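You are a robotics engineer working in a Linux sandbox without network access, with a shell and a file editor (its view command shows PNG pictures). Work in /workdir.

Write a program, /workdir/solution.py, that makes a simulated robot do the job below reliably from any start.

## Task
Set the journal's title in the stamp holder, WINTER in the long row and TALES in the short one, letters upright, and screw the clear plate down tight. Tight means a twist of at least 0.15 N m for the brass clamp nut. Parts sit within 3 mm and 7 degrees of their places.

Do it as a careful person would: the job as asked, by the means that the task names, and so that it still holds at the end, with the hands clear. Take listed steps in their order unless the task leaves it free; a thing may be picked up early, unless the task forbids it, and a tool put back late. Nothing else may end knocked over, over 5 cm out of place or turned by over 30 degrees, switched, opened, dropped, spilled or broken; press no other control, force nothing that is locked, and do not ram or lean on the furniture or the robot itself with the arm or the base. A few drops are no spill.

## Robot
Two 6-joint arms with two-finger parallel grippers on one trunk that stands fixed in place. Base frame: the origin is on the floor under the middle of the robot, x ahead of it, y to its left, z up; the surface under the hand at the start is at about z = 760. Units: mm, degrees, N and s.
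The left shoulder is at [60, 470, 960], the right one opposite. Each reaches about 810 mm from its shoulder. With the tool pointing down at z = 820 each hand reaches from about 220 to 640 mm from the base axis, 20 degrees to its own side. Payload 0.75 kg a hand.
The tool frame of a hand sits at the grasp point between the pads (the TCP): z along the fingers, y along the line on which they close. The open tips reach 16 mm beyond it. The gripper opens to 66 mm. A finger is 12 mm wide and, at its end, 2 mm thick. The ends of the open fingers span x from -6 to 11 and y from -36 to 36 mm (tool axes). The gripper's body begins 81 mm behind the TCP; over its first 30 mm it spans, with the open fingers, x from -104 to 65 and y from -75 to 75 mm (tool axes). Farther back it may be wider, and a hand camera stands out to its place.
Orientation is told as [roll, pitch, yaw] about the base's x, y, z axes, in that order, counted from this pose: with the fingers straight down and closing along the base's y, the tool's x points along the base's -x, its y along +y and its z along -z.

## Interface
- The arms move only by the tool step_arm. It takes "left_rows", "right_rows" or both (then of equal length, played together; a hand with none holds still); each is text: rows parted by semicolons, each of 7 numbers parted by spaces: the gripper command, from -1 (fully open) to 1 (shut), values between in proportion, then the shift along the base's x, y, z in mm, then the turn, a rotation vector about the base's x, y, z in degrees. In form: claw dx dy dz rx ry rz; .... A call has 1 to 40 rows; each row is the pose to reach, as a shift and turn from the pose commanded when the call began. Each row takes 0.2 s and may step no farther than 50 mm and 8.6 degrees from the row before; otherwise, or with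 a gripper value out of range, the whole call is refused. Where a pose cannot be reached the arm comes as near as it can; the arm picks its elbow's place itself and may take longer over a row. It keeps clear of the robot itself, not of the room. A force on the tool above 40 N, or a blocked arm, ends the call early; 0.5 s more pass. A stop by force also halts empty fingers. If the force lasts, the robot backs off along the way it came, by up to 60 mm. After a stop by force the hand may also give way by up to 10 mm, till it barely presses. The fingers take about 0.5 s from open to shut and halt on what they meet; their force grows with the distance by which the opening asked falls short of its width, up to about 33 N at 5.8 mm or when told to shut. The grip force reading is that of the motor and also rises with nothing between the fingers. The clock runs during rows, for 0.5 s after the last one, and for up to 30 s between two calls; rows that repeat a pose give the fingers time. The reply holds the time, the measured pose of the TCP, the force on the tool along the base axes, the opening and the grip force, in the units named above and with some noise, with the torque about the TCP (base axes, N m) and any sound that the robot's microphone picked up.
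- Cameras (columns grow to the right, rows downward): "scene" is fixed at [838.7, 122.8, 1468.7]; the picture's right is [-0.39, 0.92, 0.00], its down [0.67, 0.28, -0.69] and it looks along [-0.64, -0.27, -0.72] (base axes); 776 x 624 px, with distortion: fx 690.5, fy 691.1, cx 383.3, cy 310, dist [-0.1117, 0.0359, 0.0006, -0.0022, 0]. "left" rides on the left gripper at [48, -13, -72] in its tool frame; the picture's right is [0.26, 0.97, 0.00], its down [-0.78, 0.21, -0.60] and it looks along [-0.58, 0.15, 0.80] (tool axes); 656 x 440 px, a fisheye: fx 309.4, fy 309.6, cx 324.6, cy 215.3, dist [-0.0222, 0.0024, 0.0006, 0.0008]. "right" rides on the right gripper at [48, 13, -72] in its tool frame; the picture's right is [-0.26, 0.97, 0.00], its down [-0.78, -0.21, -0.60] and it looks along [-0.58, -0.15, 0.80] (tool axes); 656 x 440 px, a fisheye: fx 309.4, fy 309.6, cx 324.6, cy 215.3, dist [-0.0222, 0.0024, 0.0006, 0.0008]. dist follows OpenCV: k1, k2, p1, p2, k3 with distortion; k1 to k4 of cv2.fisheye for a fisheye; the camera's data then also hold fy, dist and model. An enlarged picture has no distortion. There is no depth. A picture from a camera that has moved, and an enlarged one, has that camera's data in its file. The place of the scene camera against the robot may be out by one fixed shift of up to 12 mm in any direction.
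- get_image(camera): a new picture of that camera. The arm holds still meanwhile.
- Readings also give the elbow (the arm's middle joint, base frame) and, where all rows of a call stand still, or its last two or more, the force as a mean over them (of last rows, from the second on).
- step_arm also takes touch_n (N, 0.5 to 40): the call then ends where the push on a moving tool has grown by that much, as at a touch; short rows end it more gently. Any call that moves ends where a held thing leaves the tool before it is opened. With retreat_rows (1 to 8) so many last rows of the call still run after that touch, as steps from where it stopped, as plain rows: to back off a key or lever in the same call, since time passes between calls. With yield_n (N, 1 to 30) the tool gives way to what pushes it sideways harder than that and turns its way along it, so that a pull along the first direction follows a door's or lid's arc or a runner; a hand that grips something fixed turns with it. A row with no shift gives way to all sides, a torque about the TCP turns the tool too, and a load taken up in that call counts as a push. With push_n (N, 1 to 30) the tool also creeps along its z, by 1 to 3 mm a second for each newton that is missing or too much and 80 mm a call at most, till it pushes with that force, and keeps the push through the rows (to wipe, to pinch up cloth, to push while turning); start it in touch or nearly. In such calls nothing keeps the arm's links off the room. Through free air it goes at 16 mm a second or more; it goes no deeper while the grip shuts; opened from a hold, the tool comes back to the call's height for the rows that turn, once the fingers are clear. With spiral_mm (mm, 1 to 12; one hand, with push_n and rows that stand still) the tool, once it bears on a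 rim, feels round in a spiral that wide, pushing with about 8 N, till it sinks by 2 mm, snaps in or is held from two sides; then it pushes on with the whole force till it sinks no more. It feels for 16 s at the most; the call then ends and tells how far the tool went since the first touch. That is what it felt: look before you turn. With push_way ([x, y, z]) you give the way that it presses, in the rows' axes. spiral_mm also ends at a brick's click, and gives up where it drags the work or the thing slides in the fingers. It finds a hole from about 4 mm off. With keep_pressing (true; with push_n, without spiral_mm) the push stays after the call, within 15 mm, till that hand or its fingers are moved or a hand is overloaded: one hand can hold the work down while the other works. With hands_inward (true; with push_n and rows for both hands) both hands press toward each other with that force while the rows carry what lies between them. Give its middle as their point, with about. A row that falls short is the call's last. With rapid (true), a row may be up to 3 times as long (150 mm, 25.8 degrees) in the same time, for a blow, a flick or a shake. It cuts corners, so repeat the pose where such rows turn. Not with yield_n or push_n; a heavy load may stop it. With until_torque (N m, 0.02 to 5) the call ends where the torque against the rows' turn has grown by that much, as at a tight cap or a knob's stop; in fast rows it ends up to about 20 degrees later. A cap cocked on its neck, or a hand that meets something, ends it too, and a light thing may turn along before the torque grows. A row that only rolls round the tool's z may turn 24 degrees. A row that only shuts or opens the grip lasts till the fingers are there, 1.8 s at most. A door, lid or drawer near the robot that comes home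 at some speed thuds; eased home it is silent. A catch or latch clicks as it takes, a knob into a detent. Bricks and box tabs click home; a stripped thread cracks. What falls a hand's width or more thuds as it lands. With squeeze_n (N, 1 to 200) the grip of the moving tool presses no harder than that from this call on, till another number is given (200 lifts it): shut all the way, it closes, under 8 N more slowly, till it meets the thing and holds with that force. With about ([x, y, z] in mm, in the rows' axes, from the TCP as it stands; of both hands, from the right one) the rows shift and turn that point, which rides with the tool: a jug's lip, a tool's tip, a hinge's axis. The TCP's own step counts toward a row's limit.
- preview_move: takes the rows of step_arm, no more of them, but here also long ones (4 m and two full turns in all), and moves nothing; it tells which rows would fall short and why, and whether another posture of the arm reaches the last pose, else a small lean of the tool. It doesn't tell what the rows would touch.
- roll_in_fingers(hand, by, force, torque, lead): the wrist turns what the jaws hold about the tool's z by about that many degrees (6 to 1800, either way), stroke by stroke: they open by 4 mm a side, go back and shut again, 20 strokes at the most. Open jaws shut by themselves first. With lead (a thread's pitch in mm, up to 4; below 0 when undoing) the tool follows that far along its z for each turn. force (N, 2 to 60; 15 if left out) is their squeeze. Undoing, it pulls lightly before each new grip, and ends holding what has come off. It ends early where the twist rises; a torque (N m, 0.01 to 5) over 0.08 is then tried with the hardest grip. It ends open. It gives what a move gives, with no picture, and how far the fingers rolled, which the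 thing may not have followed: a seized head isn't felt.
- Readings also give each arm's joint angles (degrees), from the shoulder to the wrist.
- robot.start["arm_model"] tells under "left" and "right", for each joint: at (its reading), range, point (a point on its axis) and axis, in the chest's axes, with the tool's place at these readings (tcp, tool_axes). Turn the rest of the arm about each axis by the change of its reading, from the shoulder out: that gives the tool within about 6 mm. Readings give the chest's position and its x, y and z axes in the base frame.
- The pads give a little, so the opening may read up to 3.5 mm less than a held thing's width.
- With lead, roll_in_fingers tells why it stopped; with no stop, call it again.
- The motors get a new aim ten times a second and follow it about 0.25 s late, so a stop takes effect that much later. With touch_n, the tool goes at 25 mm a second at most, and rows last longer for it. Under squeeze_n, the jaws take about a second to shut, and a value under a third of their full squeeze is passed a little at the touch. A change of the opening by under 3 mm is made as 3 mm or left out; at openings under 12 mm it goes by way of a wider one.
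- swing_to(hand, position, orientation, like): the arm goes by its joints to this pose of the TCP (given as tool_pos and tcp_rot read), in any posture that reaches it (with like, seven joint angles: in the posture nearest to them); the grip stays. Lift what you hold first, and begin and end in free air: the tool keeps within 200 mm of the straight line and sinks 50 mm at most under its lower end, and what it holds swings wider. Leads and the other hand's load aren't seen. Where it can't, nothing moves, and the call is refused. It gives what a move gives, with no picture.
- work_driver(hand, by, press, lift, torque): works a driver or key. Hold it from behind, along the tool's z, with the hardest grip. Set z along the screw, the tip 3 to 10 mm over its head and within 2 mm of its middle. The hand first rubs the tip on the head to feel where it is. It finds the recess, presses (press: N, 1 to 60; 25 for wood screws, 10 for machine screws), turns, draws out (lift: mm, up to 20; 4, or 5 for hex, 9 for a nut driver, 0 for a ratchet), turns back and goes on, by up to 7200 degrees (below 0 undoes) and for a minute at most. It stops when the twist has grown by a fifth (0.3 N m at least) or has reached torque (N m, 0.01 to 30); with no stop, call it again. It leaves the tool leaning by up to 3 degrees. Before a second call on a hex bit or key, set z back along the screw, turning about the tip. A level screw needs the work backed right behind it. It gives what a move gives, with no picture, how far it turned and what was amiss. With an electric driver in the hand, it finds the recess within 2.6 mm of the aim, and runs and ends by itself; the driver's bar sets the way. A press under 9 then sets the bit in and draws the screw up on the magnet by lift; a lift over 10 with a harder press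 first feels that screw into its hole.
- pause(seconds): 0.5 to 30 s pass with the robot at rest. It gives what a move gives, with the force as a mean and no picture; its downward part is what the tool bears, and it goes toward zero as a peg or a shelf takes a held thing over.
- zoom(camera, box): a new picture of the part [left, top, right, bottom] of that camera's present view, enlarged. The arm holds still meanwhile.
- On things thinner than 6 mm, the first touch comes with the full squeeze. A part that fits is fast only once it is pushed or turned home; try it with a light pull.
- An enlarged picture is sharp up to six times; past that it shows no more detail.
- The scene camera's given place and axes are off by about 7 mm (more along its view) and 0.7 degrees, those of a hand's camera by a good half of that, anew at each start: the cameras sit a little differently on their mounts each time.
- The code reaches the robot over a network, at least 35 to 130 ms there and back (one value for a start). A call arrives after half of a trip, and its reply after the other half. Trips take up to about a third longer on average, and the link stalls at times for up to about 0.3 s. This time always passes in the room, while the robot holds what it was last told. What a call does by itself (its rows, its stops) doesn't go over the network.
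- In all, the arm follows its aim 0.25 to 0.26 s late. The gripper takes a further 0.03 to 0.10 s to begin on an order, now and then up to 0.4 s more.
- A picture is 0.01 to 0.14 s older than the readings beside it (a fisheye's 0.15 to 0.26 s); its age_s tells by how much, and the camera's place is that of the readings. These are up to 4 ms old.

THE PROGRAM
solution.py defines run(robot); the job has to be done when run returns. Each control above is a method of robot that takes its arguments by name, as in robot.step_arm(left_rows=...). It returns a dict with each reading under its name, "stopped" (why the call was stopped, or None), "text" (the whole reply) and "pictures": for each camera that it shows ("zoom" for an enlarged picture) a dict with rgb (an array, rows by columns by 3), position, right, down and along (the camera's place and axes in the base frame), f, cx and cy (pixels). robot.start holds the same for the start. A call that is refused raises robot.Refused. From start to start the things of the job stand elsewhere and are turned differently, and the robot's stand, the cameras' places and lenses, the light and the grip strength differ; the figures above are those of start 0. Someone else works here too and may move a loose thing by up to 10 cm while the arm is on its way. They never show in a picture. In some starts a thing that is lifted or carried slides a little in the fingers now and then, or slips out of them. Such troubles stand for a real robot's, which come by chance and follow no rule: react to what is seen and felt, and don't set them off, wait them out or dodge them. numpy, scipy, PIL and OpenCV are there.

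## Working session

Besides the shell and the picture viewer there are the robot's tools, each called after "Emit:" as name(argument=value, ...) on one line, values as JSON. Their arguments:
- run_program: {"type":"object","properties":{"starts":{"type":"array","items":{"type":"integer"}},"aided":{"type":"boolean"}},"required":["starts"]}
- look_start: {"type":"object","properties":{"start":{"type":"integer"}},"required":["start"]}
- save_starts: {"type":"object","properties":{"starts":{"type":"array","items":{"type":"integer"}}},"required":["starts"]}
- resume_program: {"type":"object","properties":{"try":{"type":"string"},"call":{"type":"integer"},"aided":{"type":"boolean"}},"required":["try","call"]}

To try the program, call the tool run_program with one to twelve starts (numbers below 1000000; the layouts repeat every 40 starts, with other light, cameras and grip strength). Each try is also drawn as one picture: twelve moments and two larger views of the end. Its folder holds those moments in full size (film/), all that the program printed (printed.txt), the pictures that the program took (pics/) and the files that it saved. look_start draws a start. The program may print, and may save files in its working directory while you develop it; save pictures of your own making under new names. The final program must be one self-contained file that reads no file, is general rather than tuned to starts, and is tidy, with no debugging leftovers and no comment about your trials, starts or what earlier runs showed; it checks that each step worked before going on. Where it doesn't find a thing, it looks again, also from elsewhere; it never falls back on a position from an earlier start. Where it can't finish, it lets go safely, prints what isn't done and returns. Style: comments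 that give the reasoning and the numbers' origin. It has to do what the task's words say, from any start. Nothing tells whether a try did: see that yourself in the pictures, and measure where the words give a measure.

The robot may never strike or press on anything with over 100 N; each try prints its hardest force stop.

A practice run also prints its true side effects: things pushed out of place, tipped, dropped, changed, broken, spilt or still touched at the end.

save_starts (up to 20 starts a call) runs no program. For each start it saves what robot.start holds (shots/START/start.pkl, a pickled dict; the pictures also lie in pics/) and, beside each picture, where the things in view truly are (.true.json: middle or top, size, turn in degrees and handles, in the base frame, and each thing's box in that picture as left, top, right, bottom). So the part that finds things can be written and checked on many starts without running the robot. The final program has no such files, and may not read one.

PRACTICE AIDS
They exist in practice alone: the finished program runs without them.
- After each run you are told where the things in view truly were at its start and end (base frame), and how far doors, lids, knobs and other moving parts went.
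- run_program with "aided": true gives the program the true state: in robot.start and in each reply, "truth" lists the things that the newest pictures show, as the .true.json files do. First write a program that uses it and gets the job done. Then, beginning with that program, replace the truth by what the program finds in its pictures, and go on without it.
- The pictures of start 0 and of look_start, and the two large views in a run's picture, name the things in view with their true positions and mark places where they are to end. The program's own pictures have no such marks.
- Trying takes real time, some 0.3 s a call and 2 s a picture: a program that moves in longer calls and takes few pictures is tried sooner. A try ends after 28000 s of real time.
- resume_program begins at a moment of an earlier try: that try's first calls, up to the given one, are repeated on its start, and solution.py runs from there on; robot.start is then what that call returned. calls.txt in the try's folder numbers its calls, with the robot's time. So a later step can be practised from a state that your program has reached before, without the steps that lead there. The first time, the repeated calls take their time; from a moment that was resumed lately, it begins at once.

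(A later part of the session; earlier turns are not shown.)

```bash
cd /workdir; cat src/a_base.py src/b_view.py
```

```text
"""Set WINTER / TALES in the stamp holder and screw the clear plate down.

The arms' readings are out by several degrees, so both arms first calibrate
themselves on pictures of the table. From then on everything is measured with
the hand cameras, right before it is touched. Lengths are in mm, angles in
degrees, and a pose is a 4 x 4 matrix in the base frame.
"""
import copy
import functools
import itertools

import cv2
import numpy as np
from scipy.optimize import least_squares
from scipy.spatial.transform import Rotation

TABLE = 760.0                       # height of the table, from the task


class Trouble(Exception):
    """A step did not work out; the message says what was seen or felt."""


# ---------------------------------------------------------------- geometry

def turn(vector):
    return Rotation.from_rotvec(np.radians(vector)).as_matrix()


def turn_of(rotation):
    return np.degrees(Rotation.from_matrix(rotation).as_rotvec())


def about(axis, angle):
    """Rotation about the x (0), y (1) or z (2) axis."""
    i, j = (axis + 1) % 3, (axis + 2) % 3
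    rotation = np.eye(3)
    rotation[i, i] = rotation[j, j] = np.cos(np.radians(angle))
    rotation[j, i] = np.sin(np.radians(angle))
    rotation[i, j] = -rotation[j, i]
    return rotation


def pose(position=(0, 0, 0), rotation=np.eye(3)):
    matrix = np.eye(4)
    matrix[:3, :3], matrix[:3, 3] = rotation, position
    return matrix


def flat(x, y, z, yaw):
    return pose((x, y, z), about(2, yaw))


def raised(frame, height):
    return pose((0, 0, height)) @ frame


def inverse(frame):
    return pose(-frame[:3, :3].T @ frame[:3, 3], frame[:3, :3].T)


def at(frame, points):
    return np.asarray(points, float) @ frame[:3, :3].T + frame[:3, 3]


def length(vector):
    return np.linalg.norm(vector, axis=-1)


def unit(vector):
    return vector / (length(vector)[..., None] + 1e-12)


def angle_of(y, x):
    return np.degrees(np.arctan2(y, x))


def arc_of(cosine):
    return np.degrees(np.arccos(np.clip(cosine, -1, 1)))


def yaw_of(frame):
    return angle_of(frame[1, 0], frame[0, 0])


def wrapped(angle, period=360):
    return (angle + period / 2) % period - period / 2


def apart(a, b):
    """Distance of two poses, as seen from above."""
    return length(a[:2, 3] - b[:2, 3])


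def corners(xs, ys, zs):
    return np.array(list(itertools.product(xs, ys, zs)), float)
# ---------------------------------------------------------------- pictures

# Channels of a picture. The colour ones are log ratios, so that shadows and
# exposure drop out and a colour cast is a mere offset. Against the table, wood
# reads 0.5 in WARM, the stamps' rubber 0.8 in RED and brass 0.3 in YELLOW.
LIGHT, WARM, RED, YELLOW = range(4)


def sample(image, pixels, outside=0):
    grid = pixels.reshape(-1, pixels.shape[-2], 2).astype(np.float32)
    values = cv2.remap(image, grid, None, cv2.INTER_LINEAR,
                       borderMode=cv2.BORDER_CONSTANT, borderValue=outside)
    return values.reshape(pixels.shape[:-1])


def disc(radius):
    return cv2.getStructuringElement(cv2.MORPH_ELLIPSE, (2 * int(radius) + 1,) * 2)


class View:
    """An enlarged (so undistorted) hand picture and the place of its camera."""

    def __init__(self, picture, arm):
        self.f = picture["f"]
        self.centre = np.array([picture["cx"], picture["cy"]])
        # The offset of 12 grey levels keeps grain in dark parts out of the ratios.
        r, g, b = cv2.split(cv2.GaussianBlur(picture["rgb"].astype(np.float32), (0, 0), 0.8) + 12)
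        warm, red = np.log(r / b), np.log(r / g)
        # Wood is 2.2 times as WARM as it is RED, so it drops out of YELLOW.
        self.channels = [(r + g + b) / 3, warm, red, warm - 2.2 * red]
        self.arm, self.joints, self.width = arm, arm.joints, arm.width
        self.place()

    def place(self, tool=None):
        """Takes the camera's place from the arm's present calibration."""
        self.tool = self.arm.tool_at(self.joints) if tool is None else tool
        self.camera = self.tool @ self.arm.mount
        self.eye = self.camera[:3, 3]
        self.hidden = self.mask([at(self.tool, part) for part in finger_hulls(self.width)], 3)

    def unmasked(self):
        """The same view, for a held thing, which may lie in front of the fingers."""
        view = copy.copy(self)
        view.hidden = np.zeros_like(self.hidden)
        return view

    def depth(self, points):
        return (points - self.eye) @ self.camera[:3, 2]

    def pixels(self, points):
        local = (points - self.eye) @ self.camera[:3, :3]
        return self.centre + self.f * local[..., :2] / np.maximum(local[..., 2:], 1)

    def rays(self, pixels):
        """Lines of sight in the camera's own axes."""
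        slope = (np.asarray(pixels, float) - self.centre) / self.f
        return np.concatenate([slope, np.ones_like(slope[..., :1])], -1)

    def on_level(self, pixels, height):
        return meet_level(self.camera, self.rays(pixels), height)

    def shows(self, points):
        return sample(self.hidden, self.pixels(points), 1) == 0

    def values(self, channel, points):
        return sample(self.channels[channel], self.pixels(points))

    def blobs(self, mask, least):
        """The pixels (column, row) of each connected part of a mask outside the fingers."""
        _, parts, stats, _ = cv2.connectedComponentsWithStats(np.uint8(mask & (self.hidden == 0)))
        return [np.argwhere(parts[y:y + h, x:x + w] == part)[:, ::-1] + (x, y)
                for part, (x, y, w, h, area) in enumerate(stats) if part and area >= least]

    def mask(self, bodies, grow=0):
        """The pixels covered by convex bodies, each given by its corners."""
        mask = np.zeros(self.channels[LIGHT].shape, np.uint8)
        for points in bodies:
            sixteenths = np.clip(self.pixels(points) * 16, -2e5, 2e5).round().astype(np.int32)
            cv2.fillConvexPoly(mask, cv2.convexHull(sixteenths), 1, cv2.LINE_8, 4)
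        return cv2.dilate(mask, disc(grow))


def meet_level(camera, rays, height):
    rays = rays @ camera[:3, :3].T
    return camera[:3, 3] + rays * (height - camera[2, 3]) / np.minimum(rays[..., 2:], -0.05)


def level_grid(middle, half, step, height):
    """Points of a level square; x runs along the columns and y along the rows."""
    steps = np.arange(-half, half + step / 2, step)
    return np.stack(np.broadcast_arrays(middle[0] + steps, middle[1] + steps[:, None], height), -1)


# An edge model is a table of sample points on an object. Its columns: the point,
# the edge's direction, the side on which the channel is higher (zeros: either
# side), the channel.

def edge(start, end, higher, channel, step=1.5, trim=1.0):
    start, end = np.asarray(start, float), np.asarray(end, float)
    span, along = length(end - start), unit(end - start)
    count = int(max(0, span - 2 * trim) / step) + 1
    stations = np.linspace(trim, span - trim, count) if count > 1 else np.array([span / 2])
    return np.c_[start + stations[:, None] * along, np.tile(np.r_[along, higher, channel], (count, 1))]


def outline(view, frame, body, channel, sign=1, step=1.5):
    """The silhouette of a convex body; sign tells if the channel is higher inside."""
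    hull = cv2.convexHull(view.pixels(at(frame, body)).astype(np.float32), returnPoints=False)[:, 0]
    eye, rows = at(inverse(frame), view.eye), []
    for a, b in zip(body[hull], body[np.roll(hull, 1)]):
        inward = unit(np.cross(a - eye, b - eye))
        inward *= np.sign(inward @ (body.mean(0) - eye))
        rows.append(edge(a, b, sign * inward, channel, step, trim=min(1, length(a - b) / 2)))
    return np.vstack(rows)


def project_edges(view, frame, edges):
    """Pixels of the sample points, and their normals toward the higher side."""
    pixels = view.pixels(at(frame, edges[:, :3]))
    along, higher = (view.pixels(at(frame, edges[:, :3] + 0.1 * edges[:, i:i + 3])) - pixels
                     for i in (3, 6))
    normals = unit(along)[:, ::-1] * (1, -1)
    return pixels, normals * np.where(np.sum(higher * normals, 1) < 0, -1, 1)[:, None]


def find_edges(view, frame, edges, reach, hidden):
    """Looks along each normal, up to reach pixels, for the step in the channel.

    Returns the steps' pixels, the normals, weights (0 where there is no step),
    and which points are in view at all.
    """
    pixels, normals = project_edges(view, frame, edges)
    shifts = np.arange(-reach - 2, reach + 3)
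    across = pixels[:, None] + normals[:, None] * shifts[:, None]
    profiles = np.zeros(across.shape[:2], np.float32)
    for channel in np.unique(edges[:, 9]).astype(int):
        rows = edges[:, 9] == channel
        beside = 1.5 * normals[rows, None, ::-1] * (1, -1)
        values = sum(sample(view.channels[channel], across[rows] + k * beside) for k in (-1, 0, 1)) / 3
        profiles[rows] = values / (values.mean(1, keepdims=True) + 1) if channel == LIGHT else values
    slopes = profiles[:, 2:] - profiles[:, :-2]
    slopes = np.where(edges[:, 6:9].any(1)[:, None], slopes, abs(slopes))
    blind = cv2.dilate(sample(hidden, across, 1), np.ones((1, 5), np.uint8))[:, 2:-2] > 0
    before, middle, after = slopes[:, :-2], slopes[:, 1:-1], slopes[:, 2:]
    # 0.04 is about three times the grain's share in a slope.
    peaks = (middle >= before) & (middle > after) & (middle > 0.04) & ~blind
    merit = peaks * np.sqrt(abs(middle)) * np.exp(-0.7 * (shifts[2:-2] / reach) ** 2)
    best = np.arange(len(edges)), merit.argmax(1)
    a, b, c = before[best], middle[best], after[best]
    shift = best[1] - reach + peaks[best] * 0.5 * (a - c) / np.minimum(a - 2 * b + c, -1e-6)
    seen = ~blind[:, reach] & (view.depth(at(frame, edges[:, :3])) > 15)
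    return pixels + normals * shift[:, None], normals, seen * peaks[best] * np.clip(b / 0.16, 0, 1), seen


def fit(views, frame, model, slack, reaches, covers=()):
    """Moves a pose till the model's edges lie on those in the views.

    model(view, pose) gives the edges, slack how far each of the three shifts and
    three turns (object axes) may be expected to go, reaches the search ranges in
    mm, one per round, and covers any bodies that hide part of the object.
    Returns the pose, the share of edge points that fit, and their number.
    """
    start, stiffness = frame, 1 / np.square(slack)
    hiddens = [view.hidden | view.mask(covers, 2) for view in views]
    for reach in reaches:
        sightings = []
        for view, hidden in zip(views, hiddens):
            edges = model(view, frame)
            pixels = max(2, round(reach * view.f / length(frame[:3, 3] - view.eye)))
            sightings.append((view, edges[:, :3], pixels, *find_edges(view, frame, edges, pixels, hidden)))
        for iteration in range(4):
            back = inverse(frame) @ start
            matrix, pull = np.diag(stiffness), stiffness * np.r_[back[:3, 3], turn_of(back[:3, :3])]
            fitting = visible = 0
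            for view, points, pixels, targets, normals, weights, seen in sightings:
                local = at(inverse(view.camera) @ frame, points)
                misses = np.sum((targets - view.pixels(at(frame, points))) * normals, 1)
                slopes = np.c_[normals, -np.sum(normals * local[:, :2], 1) / local[:, 2]]
                slopes = slopes * view.f / local[:, 2:] @ view.camera[:3, :3].T @ frame[:3, :3]
                slopes = np.c_[slopes, np.radians(np.cross(points, slopes))]
                trust = 0.5 * weights / (1 + (misses / max(0.7, pixels / (2 + iteration))) ** 2) ** 2
                matrix, pull = matrix + slopes.T * trust @ slopes, pull + slopes.T @ (trust * misses)
                fitting, visible = fitting + np.sum((weights > 0) & (abs(misses) < 1.6)), visible + seen.sum()
            change = np.linalg.solve(matrix, pull)
            frame = frame @ pose(change[:3], turn(change[3:]))
    return frame, fitting / max(visible, 1), fitting


def plan_view(views, middle, half, step, height):
    """The views merged into one picture from above, of things at that height.

    Returns its grid of points, its channels (the table reads about 0 in all),
    and where anything was seen. The steepest view of a spot counts most.
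    """
    grid = level_grid(middle, half, step, height)
    maps, weights = np.zeros((4, *grid.shape[:2])), np.zeros(grid.shape[:2])
    for view in views:
        weight = view.shows(grid) * (view.depth(grid) > 15) * unit(view.eye - grid)[..., 2] ** 20
        light = np.log(np.maximum(view.values(LIGHT, grid), 12) / np.percentile(view.channels[LIGHT], 80))
        maps += weight * np.array([light] + [view.values(channel, grid) - view.arm.cast[channel]
                                             for channel in (WARM, RED, YELLOW)])
        weights += weight
    return grid, (maps / np.maximum(weights, 1e-12)).astype(np.float32), weights > 1e-4


def best_match(grid, maps, pattern, half, yaws):
    """Where a pattern correlates best with maps from above, as (pose, correlation).

    pattern(x, y) gives one array per map, for points up to half from its middle.
    """
    step = grid[0, 1, 0] - grid[0, 0, 0]
    margin = round(half / step)
    patch = level_grid((0, 0), margin * step, step, 0.0)
    padded = [np.pad(values, margin).astype(np.float32) for values in maps]
    best = None, -1
    for yaw in yaws:
        x, y, _ = np.moveaxis(patch @ about(2, yaw), -1, 0)
        # A trace of noise gives blank parts a defined (and low) correlation.
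        scores = np.mean([cv2.matchTemplate(values + 0.02 * (np.indices(values.shape).sum(0) % 2).astype(np.float32),
                                            np.float32(template), cv2.TM_CCOEFF_NORMED)
                          for values, template in zip(padded, pattern(x, y))], 0)
        place = np.unravel_index(scores.argmax(), scores.shape)
        if scores[place] > best[1]:
            best = flat(*grid[place], yaw), scores[place]
    return best


def within(x, y, half_x, half_y):
    return (abs(x) < half_x) & (abs(y) < half_y)
```

```bash
cd /workdir; cat src/c1_labels.py src/c2_holder.py
```

```text
# ---------------------------------------------------------------- stamps

# A stamp is 14 x 14 x 42 mm. Its frame is in the middle of the label on its top,
# x to the letter's right, y to its head.
STAMP = corners((-7, 7), (-7, 7), (-42, 0))
WOOD = corners((-7, 7), (-7, 7), (-38, 0))
RUBBER = corners((-6, 6), (-6, 6), (-42, -38))
LABEL = 6.1                         # half the label's width, measured
TURNABLE = "HINOS"                  # letters that read the same upside down
# Outlines of the printed letters, traced in sixtieths of LABEL; a hole follows "|".
GLYPHS = {
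    "A": "-40,-41 -24,-41 -17,-20 16,-20 24,-41 40,-41 9,41 -10,41 | -13,-7 12,-7 0,30",
    "D": "-35,41 -35,-41 0,-41 14,-38 24,-32 33,-21 38,-2 36,14 30,27 21,35 10,40 | -19,28 "
         "2,28 13,24 20,14 22,1 20,-12 14,-22 4,-28 -19,-28",
    "E": "-31,41 -31,-41 34,-41 34,-28 -15,-28 -15,-6 28,-6 28,7 -15,7 -15,28 31,28 31,41",
    "H": "-34,41 -34,-41 -18,-41 -18,-6 18,-6 18,-41 34,-41 34,41 18,41 18,8 -18,8 -18,41",
    "I": "-9,41 -9,-41 8,-41 8,41",
    "L": "-28,41 -28,-41 32,-41 32,-28 -12,-28 -12,41",
    "N": "-35,41 -35,-41 -21,-41 -21,22 15,-41 34,-41 34,41 20,41 20,-22 -16,41",
    "O": "0,40 -16,37 -29,29 -37,16 -39,0 -36,-17 -28,-30 -16,-37 0,-40 15,-37 28,-29 36,-16 "
         "39,0 36,16 28,29 15,37 | 0,28 12,25 20,15 23,0 20,-15 12,-25 0,-28 -13,-25 -21,-15 "
         "-24,0 -21,15 -13,25",
    "P": "-32,41 -32,-41 -16,-41 -16,-12 7,-12 20,-8 30,-1 35,14 32,28 23,37 8,41 | -16,28 "
         "5,28 14,26 18,15 15,5 6,1 -16,1",
    "R": "-35,41 -35,-41 -20,-41 -20,-10 2,-10 19,-41 37,-41 17,-7 29,1 35,16 31,31 21,38 8,41 "
         "| -20,28 6,28 15,25 19,16 16,7 7,3 -20,3",
    "S": "-24,35 -30,28 -32,16 -29,7 -19,0 13,-9 18,-15 17,-24 6,-30 -11,-28 -20,-18 -35,-20 "
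         "-27,-34 -11,-41 10,-41 22,-36 30,-29 34,-18 30,-5 20,3 -12,12 -17,19 -12,28 0,30 "
         "10,28 16,20 31,23 25,35 12,41 -8,41",
    "T": "-35,41 -35,28 -9,28 -9,-41 8,-41 8,28 34,28 34,41",
    "W": "-41,30 -26,-31 -12,-31 0,16 11,-31 25,-31 41,30 30,30 18,-17 6,30 -6,30 -19,-17 "
         "-30,30",
}


def ring(points, sign, channel, step):
    """Edges round a level loop about the origin; sign tells if the channel is higher inside."""
    return np.vstack([edge(a, b, -sign * unit((a + b) * (1, 1, 0)), channel, step, min(0.6, length(a - b) / 2))
                      for a, b in zip(points, np.roll(points, -1, 0))])


def label_picture(letter):
    """Paper (1) and ink (0), at 16 pixels a millimetre."""
    loops = [np.array([point.split(",") for point in loop.split()], float) * LABEL / 60
             for loop in GLYPHS[letter].split("|")]
    sixteenths = [((loop * 16 + 159.5) * 16).round().astype(np.int32) for loop in loops]
    picture = cv2.fillPoly(np.ones((320, 320), np.float32), sixteenths, 0, cv2.LINE_8, 4)
    return cv2.GaussianBlur(picture, (0, 0), 4)


def label_border(view, frame):
    """Colour tells paper from wood in any light, but is blurred: it serves only from close by."""
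    close = view.f / length(frame[:3, 3] - view.eye) > 5.5
    return BORDERS[WARM if close else LIGHT]


SQUARE = np.array([(-1.0, -1, 0), (1, -1, 0), (1, 1, 0), (-1, 1, 0)])
BORDERS = {LIGHT: ring(LABEL * SQUARE, 1, LIGHT, 0.5), WARM: ring(LABEL * SQUARE, -1, WARM, 0.5)}
LABEL_PICTURES = {letter: label_picture(letter) for letter in GLYPHS}
LABEL_GRID = level_grid((0, 0), 5.2, 0.4, 0.0)


def printed(letter, points):
    return sample(LABEL_PICTURES[letter], points[..., :2] * 16 + 159.5)


def normalised(values):
    values = values.ravel() - values.mean()
    return values / (length(values) + 1e-9)


def ink_moments(points):
    """The ink's middle, and its size as a share of a typical letter's (3.2 mm rms)."""
    middle = points.mean(0)
    return middle, np.sqrt(np.mean(length(points - middle) ** 2)) / 3.2


def letter_bank():
    """Every letter at every sixth degree, centred and scaled by its ink."""
    keys, patterns, fine = [], [], level_grid((0, 0), 5, 0.1, 0.0)
    for letter in GLYPHS:
        middle, size = ink_moments(fine[printed(letter, fine) < 0.5])
        for yaw in range(0, 360, 6):
            keys.append((yaw, middle, size))
            patterns.append(normalised(printed(letter, middle + size * LABEL_GRID @ about(2, yaw))))
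    return keys, np.array(patterns)


BANK_KEYS, BANK_PATTERNS = letter_bank()
SQUARE_KEYS = list(itertools.product(GLYPHS, range(0, 360, 90)))
SQUARE_PATTERNS = np.array([normalised(printed(letter, LABEL_GRID @ about(2, yaw)))
                            for letter, yaw in SQUARE_KEYS])


def ink_map(view, distance):
    """Brightness as a share of that round about (strokes are under 3.5 mm wide): no shadows."""
    light = view.channels[LIGHT]
    return light / cv2.morphologyEx(light, cv2.MORPH_CLOSE, disc(1.75 * view.f / distance))


def read_square(view, ink, frame):
    """What a label at that pose shows, as (likeness, letter, the letter's turn on it)."""
    scores = SQUARE_PATTERNS @ normalised(sample(ink, view.pixels(at(frame, LABEL_GRID))))
    return scores.max(), *SQUARE_KEYS[scores.argmax()]


def standing_stamps(view):
    """The upright stamps in a view, as (letter, pose, merit). A label's size gives its height."""
    height, found = TABLE + 46, []
    ink = ink_map(view, view.eye[2] - height)
    for pixels in view.blobs(ink < 0.62, 20):
        middle, size = ink_moments(view.on_level(pixels, height))
        # Beyond a slant of 42 degrees a label on a stamp's side would pass for its top.
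        if not 0.6 < size < 1.5 or arc_of(unit(view.eye - middle)[2]) > 42:
            continue
        scores = BANK_PATTERNS @ normalised(sample(ink, view.pixels(middle + size * LABEL_GRID)))
        for index in np.argsort(-scores)[:8]:
            if scores[index] < 0.65:
                break
            yaw, glyph_middle, glyph_size = BANK_KEYS[index]
            guess = flat(*view.eye + (middle - view.eye) * glyph_size / size, yaw) @ pose(-glyph_middle)
            frame, share, count = fit([view], guess, label_border, (3, 3, 20, 0.1, 0.1, 20),
                                      (0.8, 0.8, 0.4))
            likeness, letter, turned = read_square(view, ink, frame)
            # True readings have a likeness of 0.9 and more.
            if likeness > 0.85 and share > 0.7 and count > 65:
                # A stamp stands on the table (42), the rack (58) or something between.
                if 35 < frame[2, 3] - TABLE < 64:
                    found.append((letter, flat(*frame[:3, 3], yaw_of(frame) + turned), count))
                break
    return found


def lying(x, y, z, yaw):
    """The pose of a stamp that lies with its middle there and its top toward the yaw."""
    return flat(x, y, z, yaw) @ pose((21, 0, 0), about(1, 90))


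def is_lying(frame):
    return frame[2, 2] < 0.5


def middle_of(frame):
    return at(frame, (0, 0, -21))


def lying_edges(view, frame):
    return np.vstack([outline(view, frame, np.vstack([WOOD, RUBBER]), WARM, step=1.2),
                      outline(view, frame, RUBBER, RED, step=1.2)])


def lying_stamps(view, standing):
    """The stamps on their side in a view, as (None, pose, merit): each has a red end."""
    found, covers = [], [at(frame, STAMP) for frame in standing]
    scale = view.f / (view.eye[2] - TABLE)
    red = (view.channels[RED] > view.arm.cast[RED] + 0.55) & (view.mask(covers, 2.5 * scale) == 0)
    for pixels in view.blobs(red, 6 * scale ** 2):
        foot, size = ink_moments(view.on_level(pixels, TABLE + 10))
        if size > 2.5 or length(foot - view.eye) > 330:
            continue
        best = None, 0, 0
        for yaw in range(0, 360, 15):
            guess = lying(*foot[:2], TABLE + 7, yaw) @ pose((0, 0, 19))
            # Only where the body would lie on something of wood's colour.
            if np.median(view.values(WARM, at(guess, corners([-7], (-4, 0, 4), (-34, -27, -20))))) \
                    > view.arm.cast[WARM] + 0.25:
                best = max(best, fit([view], guess, lying_edges, (8, 6, 6, 12, 0.1, 0.1),
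                                     (4, 3, 1.5, 0.6), covers), key=lambda result: result[2])
        frame, share, count = best
        if share > 0.6 and count > 60 and 2 < middle_of(frame)[2] - TABLE < 38:
            found.append((None, lying(*middle_of(frame), angle_of(frame[1, 2], frame[0, 2])), count))
    return found


def held_stamp(view, expected):
    """The pose of the stamp in the fingers, by its label, or None.

    Between the pads it can only slide in their plane and swing about their line.
    """
    view, ink = view.unmasked(), ink_map(view, length(expected[:3, 3] - view.eye))
    pinch = view.tool @ pose(PINCH)
    guesses = [pinch @ pose((x, 0, z), about(1, swing)) @ inverse(pinch) @ expected
               for x in range(-9, 10) for z in range(-9, 13, 3) for swing in range(-32, 33, 8)]
    guesses.sort(key=lambda guess: -read_square(view, ink, guess)[0])
    slack = np.r_[3, 3, 3, 0.5 + 15 * abs(view.tool[:3, 1] @ expected[:3, :3])]
    for guess in guesses[:6]:
        frame, share, _ = fit([view], guess, label_border, slack, (1.0, 0.6, 0.3))
        if share > 0.8 and read_square(view, ink, frame)[0] > 0.85:
            return frame
    return None
# ---------------------------------------------------------------- the holder

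# The holder's frame lies on the table under its middle, x in reading direction and
# y toward the long row, at the back. All sizes are measured on its pictures.
PITCH, ROW, POCKET = 17.1, 18.0, 7.3       # pocket spacing, rows' offset, half a pocket
FLOOR, RAILS, STUD_TOP = 8.0, 26.0, 66.0
STUD_X = 75.0
TITLE = [(letter, (index - (len(word) - 1) / 2) * PITCH, y)
         for word, y in (("WINTER", ROW), ("TALES", -ROW)) for index, letter in enumerate(word)]
STUDS = [corners((x - 3, x + 3), (-3, 3), (6, STUD_TOP)) for x in (-STUD_X, STUD_X)]
HOLDER = [corners((-95, 95), (-45, 45), (0, 8)), corners((-62, 62), (-34, 34), (0, RAILS))] + STUDS


def holder_creases():
    """Edges of the chamfers round the pockets; the channel column numbers their kinds."""
    rows = []
    for kind, (y, z) in enumerate([(34, 24.5), (32.5, 26), (26.8, 26), (25.3, 24.5), (10.7, 24.5), (9.2, 26)]):
        for side in (0, 1):
            line = (-1) ** side * y
            rows.append(edge((-60, line, z), (60, line, z), (0, 1, 0), 2 * kind + side, 3))
    for kind, (x, z) in enumerate([(POCKET, 23.5), (-POCKET, 23.5), (8.5, 24.7), (-8.5, 24.7)]):
        for _, middle, y in TITLE:
            rows.append(edge((middle + x, y - 6, z), (middle + x, y + 6, z), (1, 0, 0), 12 + kind, 2))
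    for kind, (x, z) in enumerate([(62, 23.5), (-62, 23.5), (60.8, 24.7), (-60.8, 24.7)]):
        for y in (ROW, -ROW):
            rows.append(edge((x, y - 6, z), (x, y + 6, z), (1, 0, 0), 16 + kind, 1))
    return np.vstack(rows)


CREASES = holder_creases()


def holder_pattern(x, y):
    """Dark pockets in a brown block on a grey base."""
    block, base = within(x, y, 62, 34), within(x, y, 95, 45)
    pockets = sum(within(x - px, y - py, POCKET, POCKET) for _, px, py in TITLE)
    return -0.3 * base - 0.4 * block - 0.6 * pockets, 0.5 * block - 0.15 * base


def spot_holder(views, middle, half):
    grid, maps, _ = plan_view(views, middle, half, 2.0, TABLE + RAILS - 4)
    frame, score = best_match(grid, maps[:2], holder_pattern, 100, range(0, 360, 4))
    return raised(frame, 4 - RAILS), score


def fit_holder(views, frame, reach, covers=()):
    """Refines the holder's pose within reach; returns it with the creases' mean contrast.

    Which side of a crease is brighter depends on the light, but is the same for
    all creases of one kind. So slopes are summed by kind before their sign is dropped.
    """
    kinds = CREASES[:, 9].astype(int)
    sights = []
    for view in views:
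        pixels, normals = project_edges(view, frame, CREASES)
        hidden = cv2.dilate(view.hidden | view.mask(covers), disc(8))
        shown = sample(hidden, pixels[None], 1)[0] == 0
        sights.append((view, np.log(view.channels[LIGHT]), CREASES[shown, :3], normals[shown], kinds[shown]))
    count = sum(len(sight[2]) for sight in sights)

    def contrast(move):
        total = 0
        for view, light, points, normals, kinds in sights:
            if len(points):
                pixels = view.pixels(at(frame @ flat(*move), points))
                after, before = sample(light, np.array([pixels + normals, pixels - normals]))
                total += abs(np.bincount(kinds, np.clip(after - before, -0.15, 0.15))).sum()
        return total / max(count, 1)

    def best(move, *spans):
        return max((move + step for step in corners_of(spans)), key=contrast)

    def corners_of(spans):
        return np.array(list(itertools.product(*spans)))

    shifts, move = np.arange(-reach, reach + 0.1, 0.4), np.zeros(4)
    for _ in range(2):
        move = best(move, [0], shifts, [0], np.arange(-reach, reach + 0.1, 0.5) * 0.7)
        move = best(move, shifts, [0], [0], [0])
    for step in (0.4, 0.4, 0.2, 0.2, 0.1, 0.1):
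        near = (-step, 0, step)
        move = best(move, near, near, 2 * np.array(near) if len(views) > 1 else [0], near)
    return frame @ flat(*move), contrast(move)
```

```bash
cd /workdir; cat src/c3_parts.py src/d_arm.py
```

```text
# ---------------------------------------------------------------- rack, plate and nuts

# Each has its frame in the middle of its top, x along its length. Sizes as measured.
RACK = corners((-88, 88), (-66, 66), (-16, 0))
PLATE = corners((-90, 90), (-27, 27), (-6, 0))
CIRCLE = np.array([about(2, angle)[:, 0] for angle in range(0, 360, 10)])
NUT = np.vstack([11.7 * CIRCLE, 11.7 * CIRCLE - (0, 0, 14)])
BORE = 4.0
PLATE_HOLE = 4.5


def find_rack(views, stamps):
    """The wooden slab round which most stamps stand."""
    middle = np.median([frame[:3, 3] for frame in stamps], 0)
    grid, maps, _ = plan_view(views, middle, 180, 2.0, TABLE + 16)
    frame, _ = best_match(grid, [np.clip(maps[WARM], 0, 0.35)], lambda x, y: [within(x, y, 88, 66)],
                              104, range(0, 180, 3))
    frame, share, _ = fit(views, frame, lambda view, frame: outline(view, frame, RACK, WARM, step=3),
                          (4, 4, 0.1, 0.01, 0.01, 3), (5, 3, 1.5), [at(stamp, STAMP) for stamp in stamps])
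    return frame if share > 0.5 else None


def plate_edges(view, frame):
    """The plate tints what lies under it grey, except through its holes."""
    holes = [ring(PLATE_HOLE * CIRCLE[::2], 1, WARM, 1.5) + np.r_[x, 0, -3, np.zeros(7)] for x in (-STUD_X, STUD_X)]
    return np.vstack([outline(view, frame, PLATE, WARM, -1, 1.5)])


def find_plate(views, middle, half):
    grid, maps, _ = plan_view(views, middle, half, 2.0, TABLE + 19)

    def pattern(x, y):
        # Only a narrow rim counts, and as much as the plate itself.
        plate, rim = within(x, y, 89, 26), within(x, y, 95, 33) & ~within(x, y, 91, 28)
        return [rim / rim.sum() - plate / plate.sum()]
    frame, score = best_match(grid, [maps[WARM]], pattern, 100, range(0, 180, 3))
    frame, share, _ = fit(views, raised(frame, 3), plate_edges, (4, 4, 4, 0.1, 0.1, 3), (5, 3, 1.5, 0.7))
    return frame if share > 0.5 else None


def nut_edges(view, frame):
    return np.vstack([outline(view, frame, NUT, YELLOW, step=2)])


def nuts_in(view):
    """The nuts in a view, as (None, pose, merit)."""
    found, scale = [], view.f / (view.eye[2] - TABLE)
    brass = cv2.GaussianBlur(view.channels[YELLOW], (0, 0), 0.7 * scale) > view.arm.cast[YELLOW] + 0.2
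    for pixels in view.blobs(brass, 150 * scale ** 2):
        middle, size = ink_moments(view.on_level(pixels, TABLE + 11))
        if size < 4.5:
            frame, share, count = fit([view], pose(middle + (0, 0, 7)), nut_edges,
                                      (6, 6, 6, 0.1, 0.1, 0.1), (4, 2, 1))
            if share > 0.55 and count > 25:
                found.append((None, frame, count))
    return found


def merged(sightings, spacing):
    """One (letter, pose) per thing: the best sighting, at the mean place of those near it."""
    things = []
    for letter, frame, _ in sorted(sightings, key=lambda sighting: -sighting[2]):
        if all(apart(frame, other) > spacing for _, other in things):
            places = [other[:3, 3] for name, other, _ in sightings if name == letter and apart(frame, other) < 6]
            things.append((letter, pose(np.mean(places, 0), frame[:3, :3])))
    return things


def open_table(views):
    """Points of the table, each with its distance from anything that is not bare table."""
    grid, maps, seen = plan_view(views, (400, -100), 300, 2.0, TABLE)
    light, warm, red = (cv2.medianBlur(values, 5) for values in maps[:3])
    # Shadows take less than 1 off the light; the robot's own stand is darker.
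    bare = seen & (light > -1) & (abs(warm) < 0.2) & (abs(red) < 0.12)
    room = 2.0 * cv2.distanceTransform(np.pad(np.uint8(bare), 1), cv2.DIST_L2, 5)[1:-1, 1:-1]
    return grid[::8, ::8].reshape(-1, 3), room[::8, ::8].ravel()
# ---------------------------------------------------------------- the arms

# Links, from robot.start["arm_model"]: the upper arm has a crank at the elbow.
UPPER_ARM, CRANK, FOREARM, HAND = 300.0, 59.55, 300.0, 199.8
# Joint ranges kept to: inside the model's, and clear of the stretched elbow
# and the straight wrist, where small moves of the tool need large ones.
JOINT_LOW = np.array([-150, -80, 24, -110, 22, -166])
JOINT_HIGH = np.array([150, 65, 165, 110, 120, 166])
# A soft joint rests DROOP beyond its command and trails it by FRICTION either way.
# The second rows count per unit of load (mm that the hand sinks per degree of
# the joint). All fitted to some 200 free moves, which then end within about 1 mm.
DROOP = np.array([[0, -0.31, 0.36, 0, 0, 0], [0, 0.18, 0, 0.26, 0.32, 0]])
FRICTION = np.array([[0.1, 0.07, 0.44, 0.1, 0.18, 0.14], [0, 0.09, 0, 0, 0, 0]])
FINGERS_DOWN = np.diag([-1.0, 1.0, -1.0])
# The hand cameras in their tool frames, from the task.
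MOUNTS = {"left": pose((48, -13, -72), turn((-31.2, -24.01, 72.45))),
          "right": pose((48, 13, -72), turn((-25.7, -33.38, 100.78)))}
# Parts of the hand picture to enlarge: 56 degrees wide ahead of the fingers,
# and 40 degrees wide round their tips.
WIDE, CLOSE = [198, 10, 458, 270], [228, 50, 428, 250]
WIDE_OPEN = 66.0
# The fingers toe in, so they hold with their tips, whose middle is at PINCH.
PINCH = np.array([3.4, 0, 16.2])
# At this height of the TCP a hanging stamp clears the studs by 15 mm.
CRUISE = TABLE + 126


def overhead(tool):
    return raised(tool, max(0, CRUISE - tool[2, 3]))


def finger_hulls(width):
    """Convex parts of both fingers in the tool frame, measured on silhouettes."""
    blade = np.vstack([corners((-1.54, 8.41), (-0.07, 1.67), [16.2]),
                       corners((-30, 21.1), (8.9, 33.9), [-52])])
    root = corners((-30, 19), (12, 70), (-30, -52))
    return [(part + (0, width / 2, 0)) * (1, side, 1) for part in (blade, root) for side in (1, -1)]


class Arm:
    """One arm. Poses are true ones: the calibration is applied both ways."""

    def __init__(self, robot, side):
        self.robot, self.side = robot, side
        self.shoulder = np.add(robot.start["chest position"],
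                               robot.start["arm_model"][side]["point"][1]).round()
        self.errors, self.mount = np.zeros((3, 6)), MOUNTS[side]
        self.opening, self.cast, self.trim = WIDE_OPEN, np.zeros(4), np.zeros(6)
        self.aim = self.command = None
        self.read(robot.start)

    def forward(self, joints):
        waist = about(2, joints[0])
        forearm = waist @ about(1, joints[1] + joints[2])
        hand = forearm @ about(2, joints[3]) @ about(1, joints[4]) @ about(2, joints[5])
        elbow = self.shoulder + waist @ about(1, joints[1]) @ (CRANK, 0, UPPER_ARM)
        return pose(elbow + FOREARM * forearm[:, 2] + HAND * hand[:, 2], hand)

    def solve(self, tool):
        """Joint angles for a tool pose, with the elbow up and the wrist unflipped."""
        wrist = tool[:3, 3] - HAND * tool[:3, 2] - self.shoulder
        span, upper = length(wrist), np.hypot(CRANK, UPPER_ARM)
        waist, lean = angle_of(wrist[1], wrist[0]), angle_of(length(wrist[:2]), wrist[2])
        shoulder = (lean - angle_of(CRANK, UPPER_ARM)
                    - arc_of((upper ** 2 + span ** 2 - FOREARM ** 2) / (2 * upper * span)))
        forearm = lean + arc_of((FOREARM ** 2 + span ** 2 - upper ** 2) / (2 * FOREARM * span))
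        hand = (about(2, waist) @ about(1, forearm)).T @ tool[:3, :3]
        return np.array([waist, shoulder, forearm - shoulder, angle_of(hand[1, 2], hand[0, 2]),
                         arc_of(hand[2, 2]), angle_of(hand[2, 1], -hand[2, 0])])

    def misreading(self, joints):
        """A joint's true angle less its reading: an offset and a wave of two per turn."""
        phase = np.radians(2 * joints)
        return self.errors[0] + self.errors[1] * np.sin(phase) + self.errors[2] * np.cos(phase)

    def tool_at(self, joints):
        return self.forward(joints + self.misreading(joints))

    def joints_for(self, tool):
        joints = self.solve(tool)
        return joints - self.misreading(joints - self.errors[0])

    def reaches(self, tool):
        """Whether a pose can be reached from above."""
        return all(np.all((JOINT_LOW < joints) & (joints < JOINT_HIGH))
                   for joints in map(self.joints_for, (overhead(tool), tool)))

    def read(self, reply):
        rotation = Rotation.from_euler("xyz", reply[self.side + "_tcp_rot"], degrees=True)
        self.joints = self.solve(pose(reply[self.side + "_tool_pos"],
                                      rotation.as_matrix() @ FINGERS_DOWN))
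        self.width = reply[self.side + "_gripper_width"]
        self.reply = reply

    @property
    def tool(self):
        return self.tool_at(self.joints)

    def levers(self, joints, point):
        """How far a point of the tool goes per degree of each joint."""
        return np.array([at(self.forward(joints + step), point) for step in np.eye(6)]) \
            - at(self.forward(joints), point)

    def command_for(self, joints, sense):
        """The command under which joints that move in that sense (or 0) get there."""
        load = -self.levers(joints, (-10, 0, -120))[:, 2]
        return joints - DROOP[0] - DROOP[1] * load + sense * (FRICTION[0] + FRICTION[1] * load)

    def anchor(self):
        """Rows count from the last command, so make that known with an absolute move."""
        self.aim, self.trim = raised(self.tool, 2), np.zeros(6)
        self.command = self.command_for(self.joints_for(self.aim), 0)
        tool = self.forward(self.command)
        angles = Rotation.from_matrix(tool[:3, :3] @ FINGERS_DOWN).as_euler("xyz", degrees=True)
        self.read(self.robot.swing_to(hand=self.side, position=tool[:3, 3].tolist(),
                                      orientation=angles.tolist(),
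                                      like=list(self.reply[self.side + "_joint angles"])))

    def send(self, commands):
        """Plays joint commands as rows of step_arm."""
        for first in range(0, len(commands), 40):
            batch, origin = commands[first:first + 40], self.forward(self.command)
            rows = [np.r_[1 - 2 * self.opening / WIDE_OPEN, tool[:3, 3] - origin[:3, 3],
                          turn_of(tool[:3, :3] @ origin[:3, :3].T)]
                    for tool in map(self.forward, batch)]
            text = ";".join(" ".join(f"{value:.3f}" for value in row) for row in rows)
            self.read(self.robot.step_arm(**{self.side + "_rows": text}))
            self.command = batch[-1]
            if self.reply["stopped"]:
                reason = self.reply["stopped"]
                self.anchor()
                raise Trouble(f"the {self.side} arm was stopped: {reason}")

    def line(self, start, goal, step):
        """Poses along a straight line. The hand turns as the joints would turn it,
        which keeps the twist joint inside its range."""
        a, b = self.solve(start), self.solve(goal)
        hands = [self.forward(a + (b - a) * t)[:3, :3] for t in np.linspace(0, 1, 7)]
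        swing = sum(length(turn_of(p.T @ q)) for p, q in zip(hands, hands[1:]))
        count = int(max(length(goal[:3, 3] - start[:3, 3]) / step, swing / 5.5)) + 1
        return [pose(start[:3, 3] + (goal[:3, 3] - start[:3, 3]) * t,
                     self.forward(a + (b - a) * t)[:3, :3]) for t in np.arange(1, count + 1) / count]

    def glide(self, *legs):
        """Follows legs (pose, mm per row), leading each moving joint by its friction.

        The lead is taken off at the end, or the joints would creep on.
        """
        commands, last, sense = [], self.joints_for(self.aim) + self.trim, np.zeros(6)
        for goal, step in legs:
            for tool in self.line(self.aim, goal, step):
                joints = self.joints_for(tool) + self.trim
                moving = abs(joints - last) > 0.06
                sense, last = np.where(moving, np.sign(joints - last), sense), np.where(moving, joints, last)
                commands.append(self.command_for(joints, sense))
            self.aim = goal
        self.send(commands + [commands[-1], self.command_for(joints, 0)])

    def travel(self, goal):
        """Up, across and down to a pose, above everything on the table."""
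        self.trim = np.zeros(6)
        self.glide((overhead(self.aim), 12), (overhead(goal), 28), (goal, 12))

    def park(self):
        self.travel(pose((300, 0.77 * self.shoulder[1], TABLE + 200), FINGERS_DOWN))

    def settle(self, goal, point=PINCH, tolerance=0.9):
        """Comes down to a pose in free air, again and again till a point of the tool is there.

        What it misses by is trimmed off the shoulder and the wrist, whose steps are
        finer than the waist's. The trim stays for the way further down.
        """
        for _ in range(5):
            self.glide((raised(goal, 9), 8), (goal, 4))
            miss = at(goal, point) - at(self.tool, point)
            trim = np.linalg.solve(self.levers(self.joints, point)[[1, 3, 4]].T, miss)
            self.trim[[1, 3, 4]] += 0.6 * np.clip(trim, -0.8, 0.8)
            if length(miss[:2]) < tolerance and abs(miss[2]) < 1.5:
                return
        if length(miss) > 3:
            raise Trouble(f"the {self.side} hand stays {length(miss):.0f} mm off its place")

    def lower(self, goal, step=3.0):
        """Straight down to a pose, or till something is met; returns the height left.

        Friction hides light touches from the force reading, but the arm is a spring of
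        1.5 N a mm: staying 3 mm behind its aim means a touch, and no more than 10 N.
        """
        while self.aim[2, 3] > goal[2, 3] + 0.01:
            self.glide((raised(goal, max(0, self.aim[2, 3] - goal[2, 3] - step)), 3.1))
            behind = self.tool[2, 3] - self.aim[2, 3]
            if behind > 3:
                self.aim = raised(self.aim, behind - 0.5)
                self.send([self.command_for(self.joints_for(self.aim) + self.trim, 0)])
                break
        return self.tool[2, 3] - goal[2, 3]

    def grip(self, opening):
        """Sets the fingers' gap; 0 shuts them with full force."""
        self.opening = opening
        self.send([self.command] * 3)

    def look(self, box=WIDE):
        # A picture is up to 0.26 s old, so the arm must have been still for longer.
        self.read(self.robot.pause(seconds=0.5))
        return View(self.robot.zoom(camera=self.side, box=box)["pictures"]["zoom"], self)

    def vantages(self, point, distance, headings, tilts=(-15, 0, -30, 15)):
        """Reachable tool poses that have a point in the middle of the WIDE view.

        At no tilt the fingers point down and the view slants by 23 degrees toward
        the heading; a negative tilt makes it steeper.
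        """
        sight = at(self.mount, distance * np.array([0, -0.24, 0.97]))
        for tilt, heading in itertools.product(tilts, headings):
            rotation = about(2, heading) @ about(1, -tilt) @ FINGERS_DOWN
            tool = pose(point - rotation @ sight, rotation)
            if self.reaches(tool):
                yield tool


# ---------------------------------------------------------------- calibration

def table_features(view):
    """SIFT features of the table's pattern: their lines of sight and descriptors."""
    step = 0.5
    grid = level_grid(view.on_level(np.array([[328, 328]]), TABLE)[0], 190, step, TABLE)
    light = view.values(LIGHT, grid)
    pattern = np.clip(128 + 600 * (light / (cv2.GaussianBlur(light, (0, 0), 12) + 1) - 1), 0, 255)
    usable = view.shows(grid) & (length(grid - view.eye) < 340) & (view.values(WARM, grid) < 0.5)
    keys, descriptors = cv2.SIFT_create(900, contrastThreshold=0.008).detectAndCompute(
        pattern.astype(np.uint8), cv2.erode(usable.astype(np.uint8), disc(8)))
    points = grid[0, 0] + step * np.array([(*key.pt, 0) for key in keys]).reshape(-1, 3)
    return points, view.rays(view.pixels(points)), descriptors


def table_matches(views):
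    """Per pair of views, the lines of sight to the same spots of the table."""
    features, matches = [table_features(view) for view in views], []
    for i, j in itertools.combinations(range(len(views)), 2):
        (points_i, rays_i, looks_i), (points_j, rays_j, looks_j) = features[i], features[j]
        # Uncalibrated views disagree by up to 45 mm, less than the pattern's repeat.
        near = length(points_i[:, None] - points_j) < 45
        if near.sum() < 50:
            continue
        pairs = np.array([(found[0].queryIdx, found[0].trainIdx) for found in
                          cv2.BFMatcher().knnMatch(looks_i, looks_j, 2, near.astype(np.uint8))
                          if len(found) == 2 and found[0].distance < 0.75 * found[1].distance])
        if len(pairs) < 8:
            continue
        a, b = points_i[pairs[:, 0], :2].copy(), points_j[pairs[:, 1], :2].copy()
        _, agree = cv2.estimateAffine2D(a, b, ransacReprojThreshold=1.2)
        if agree is not None and agree.sum() >= 8:
            pairs = pairs[agree[:, 0] > 0][:60]
            matches.append((i, j, rays_i[pairs[:, 0]], rays_j[pairs[:, 1]]))
    return matches


def find_fingers(arm, views):
    """Shifts the camera's mount till the fingers' outline lies on that in the views."""
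    def model(view, frame):
        edges = np.vstack([outline(view, frame, blade, LIGHT, -1, 1.0)
                           for blade in finger_hulls(view.width)[:2]])
        return edges[edges[:, 2] > -10]

    for view in views:
        view.place(np.eye(4))
        view.hidden[:] = 0
    fingers, share, _ = fit(views, np.eye(4), model, (4, 4, 7, 0.01, 0.01, 0.01), (9, 5, 2, 1, 0.5))
    if share > 0.5:
        arm.mount = inverse(fingers) @ arm.mount
    for view in views:
        view.place()
    return share


def table_colour(views):
    """The table's channels in one camera: it is the brighter half of what is seen."""
    values = np.hstack([[channel[::8, ::8].ravel() for channel in view.channels] for view in views])
    return np.median(values[:, values[LIGHT] > np.median(values[LIGHT])], 1)


def calibrate(arms, views):
    """Fits the joints' errors and the cameras' turn so that all views agree on the table.

    Returns the median disagreement that is left.
    """
    for arm in arms:
        own = [view for view in views if view.arm is arm]
        find_fingers(arm, own)
        arm.cast = table_colour(own)
    mounts, matches = [arm.mount for arm in arms], table_matches(views)
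    # Expected sizes of the offsets, the waves and the mount's turn, as measured.
    spread = np.r_[1.2, 0.5, 0.5, 3, 1.5, 3, [0.3] * 12, [0.4] * 3]

    def disagreement(values):
        for arm, mount, errors in zip(arms, mounts, values.reshape(len(arms), -1) * spread):
            arm.errors = errors[:18].reshape(3, 6)
            arm.mount = pose(PINCH, turn(errors[18:])) @ pose(-PINCH) @ mount
        cameras = [view.arm.tool_at(view.joints) @ view.arm.mount for view in views]
        return np.vstack([meet_level(cameras[i], a, TABLE) - meet_level(cameras[j], b, TABLE)
                          for i, j, a, b in matches])[:, :2]

    values = np.zeros(len(arms) * len(spread))
    for scale in (6, 1.5, 0.4):
        values = least_squares(lambda x: np.r_[disagreement(x).ravel() / scale, 0.7 * x],
                               values, loss="cauchy", max_nfev=12).x
    left = np.median(length(disagreement(values)))
    for view in views:
        view.place()
    return left
```

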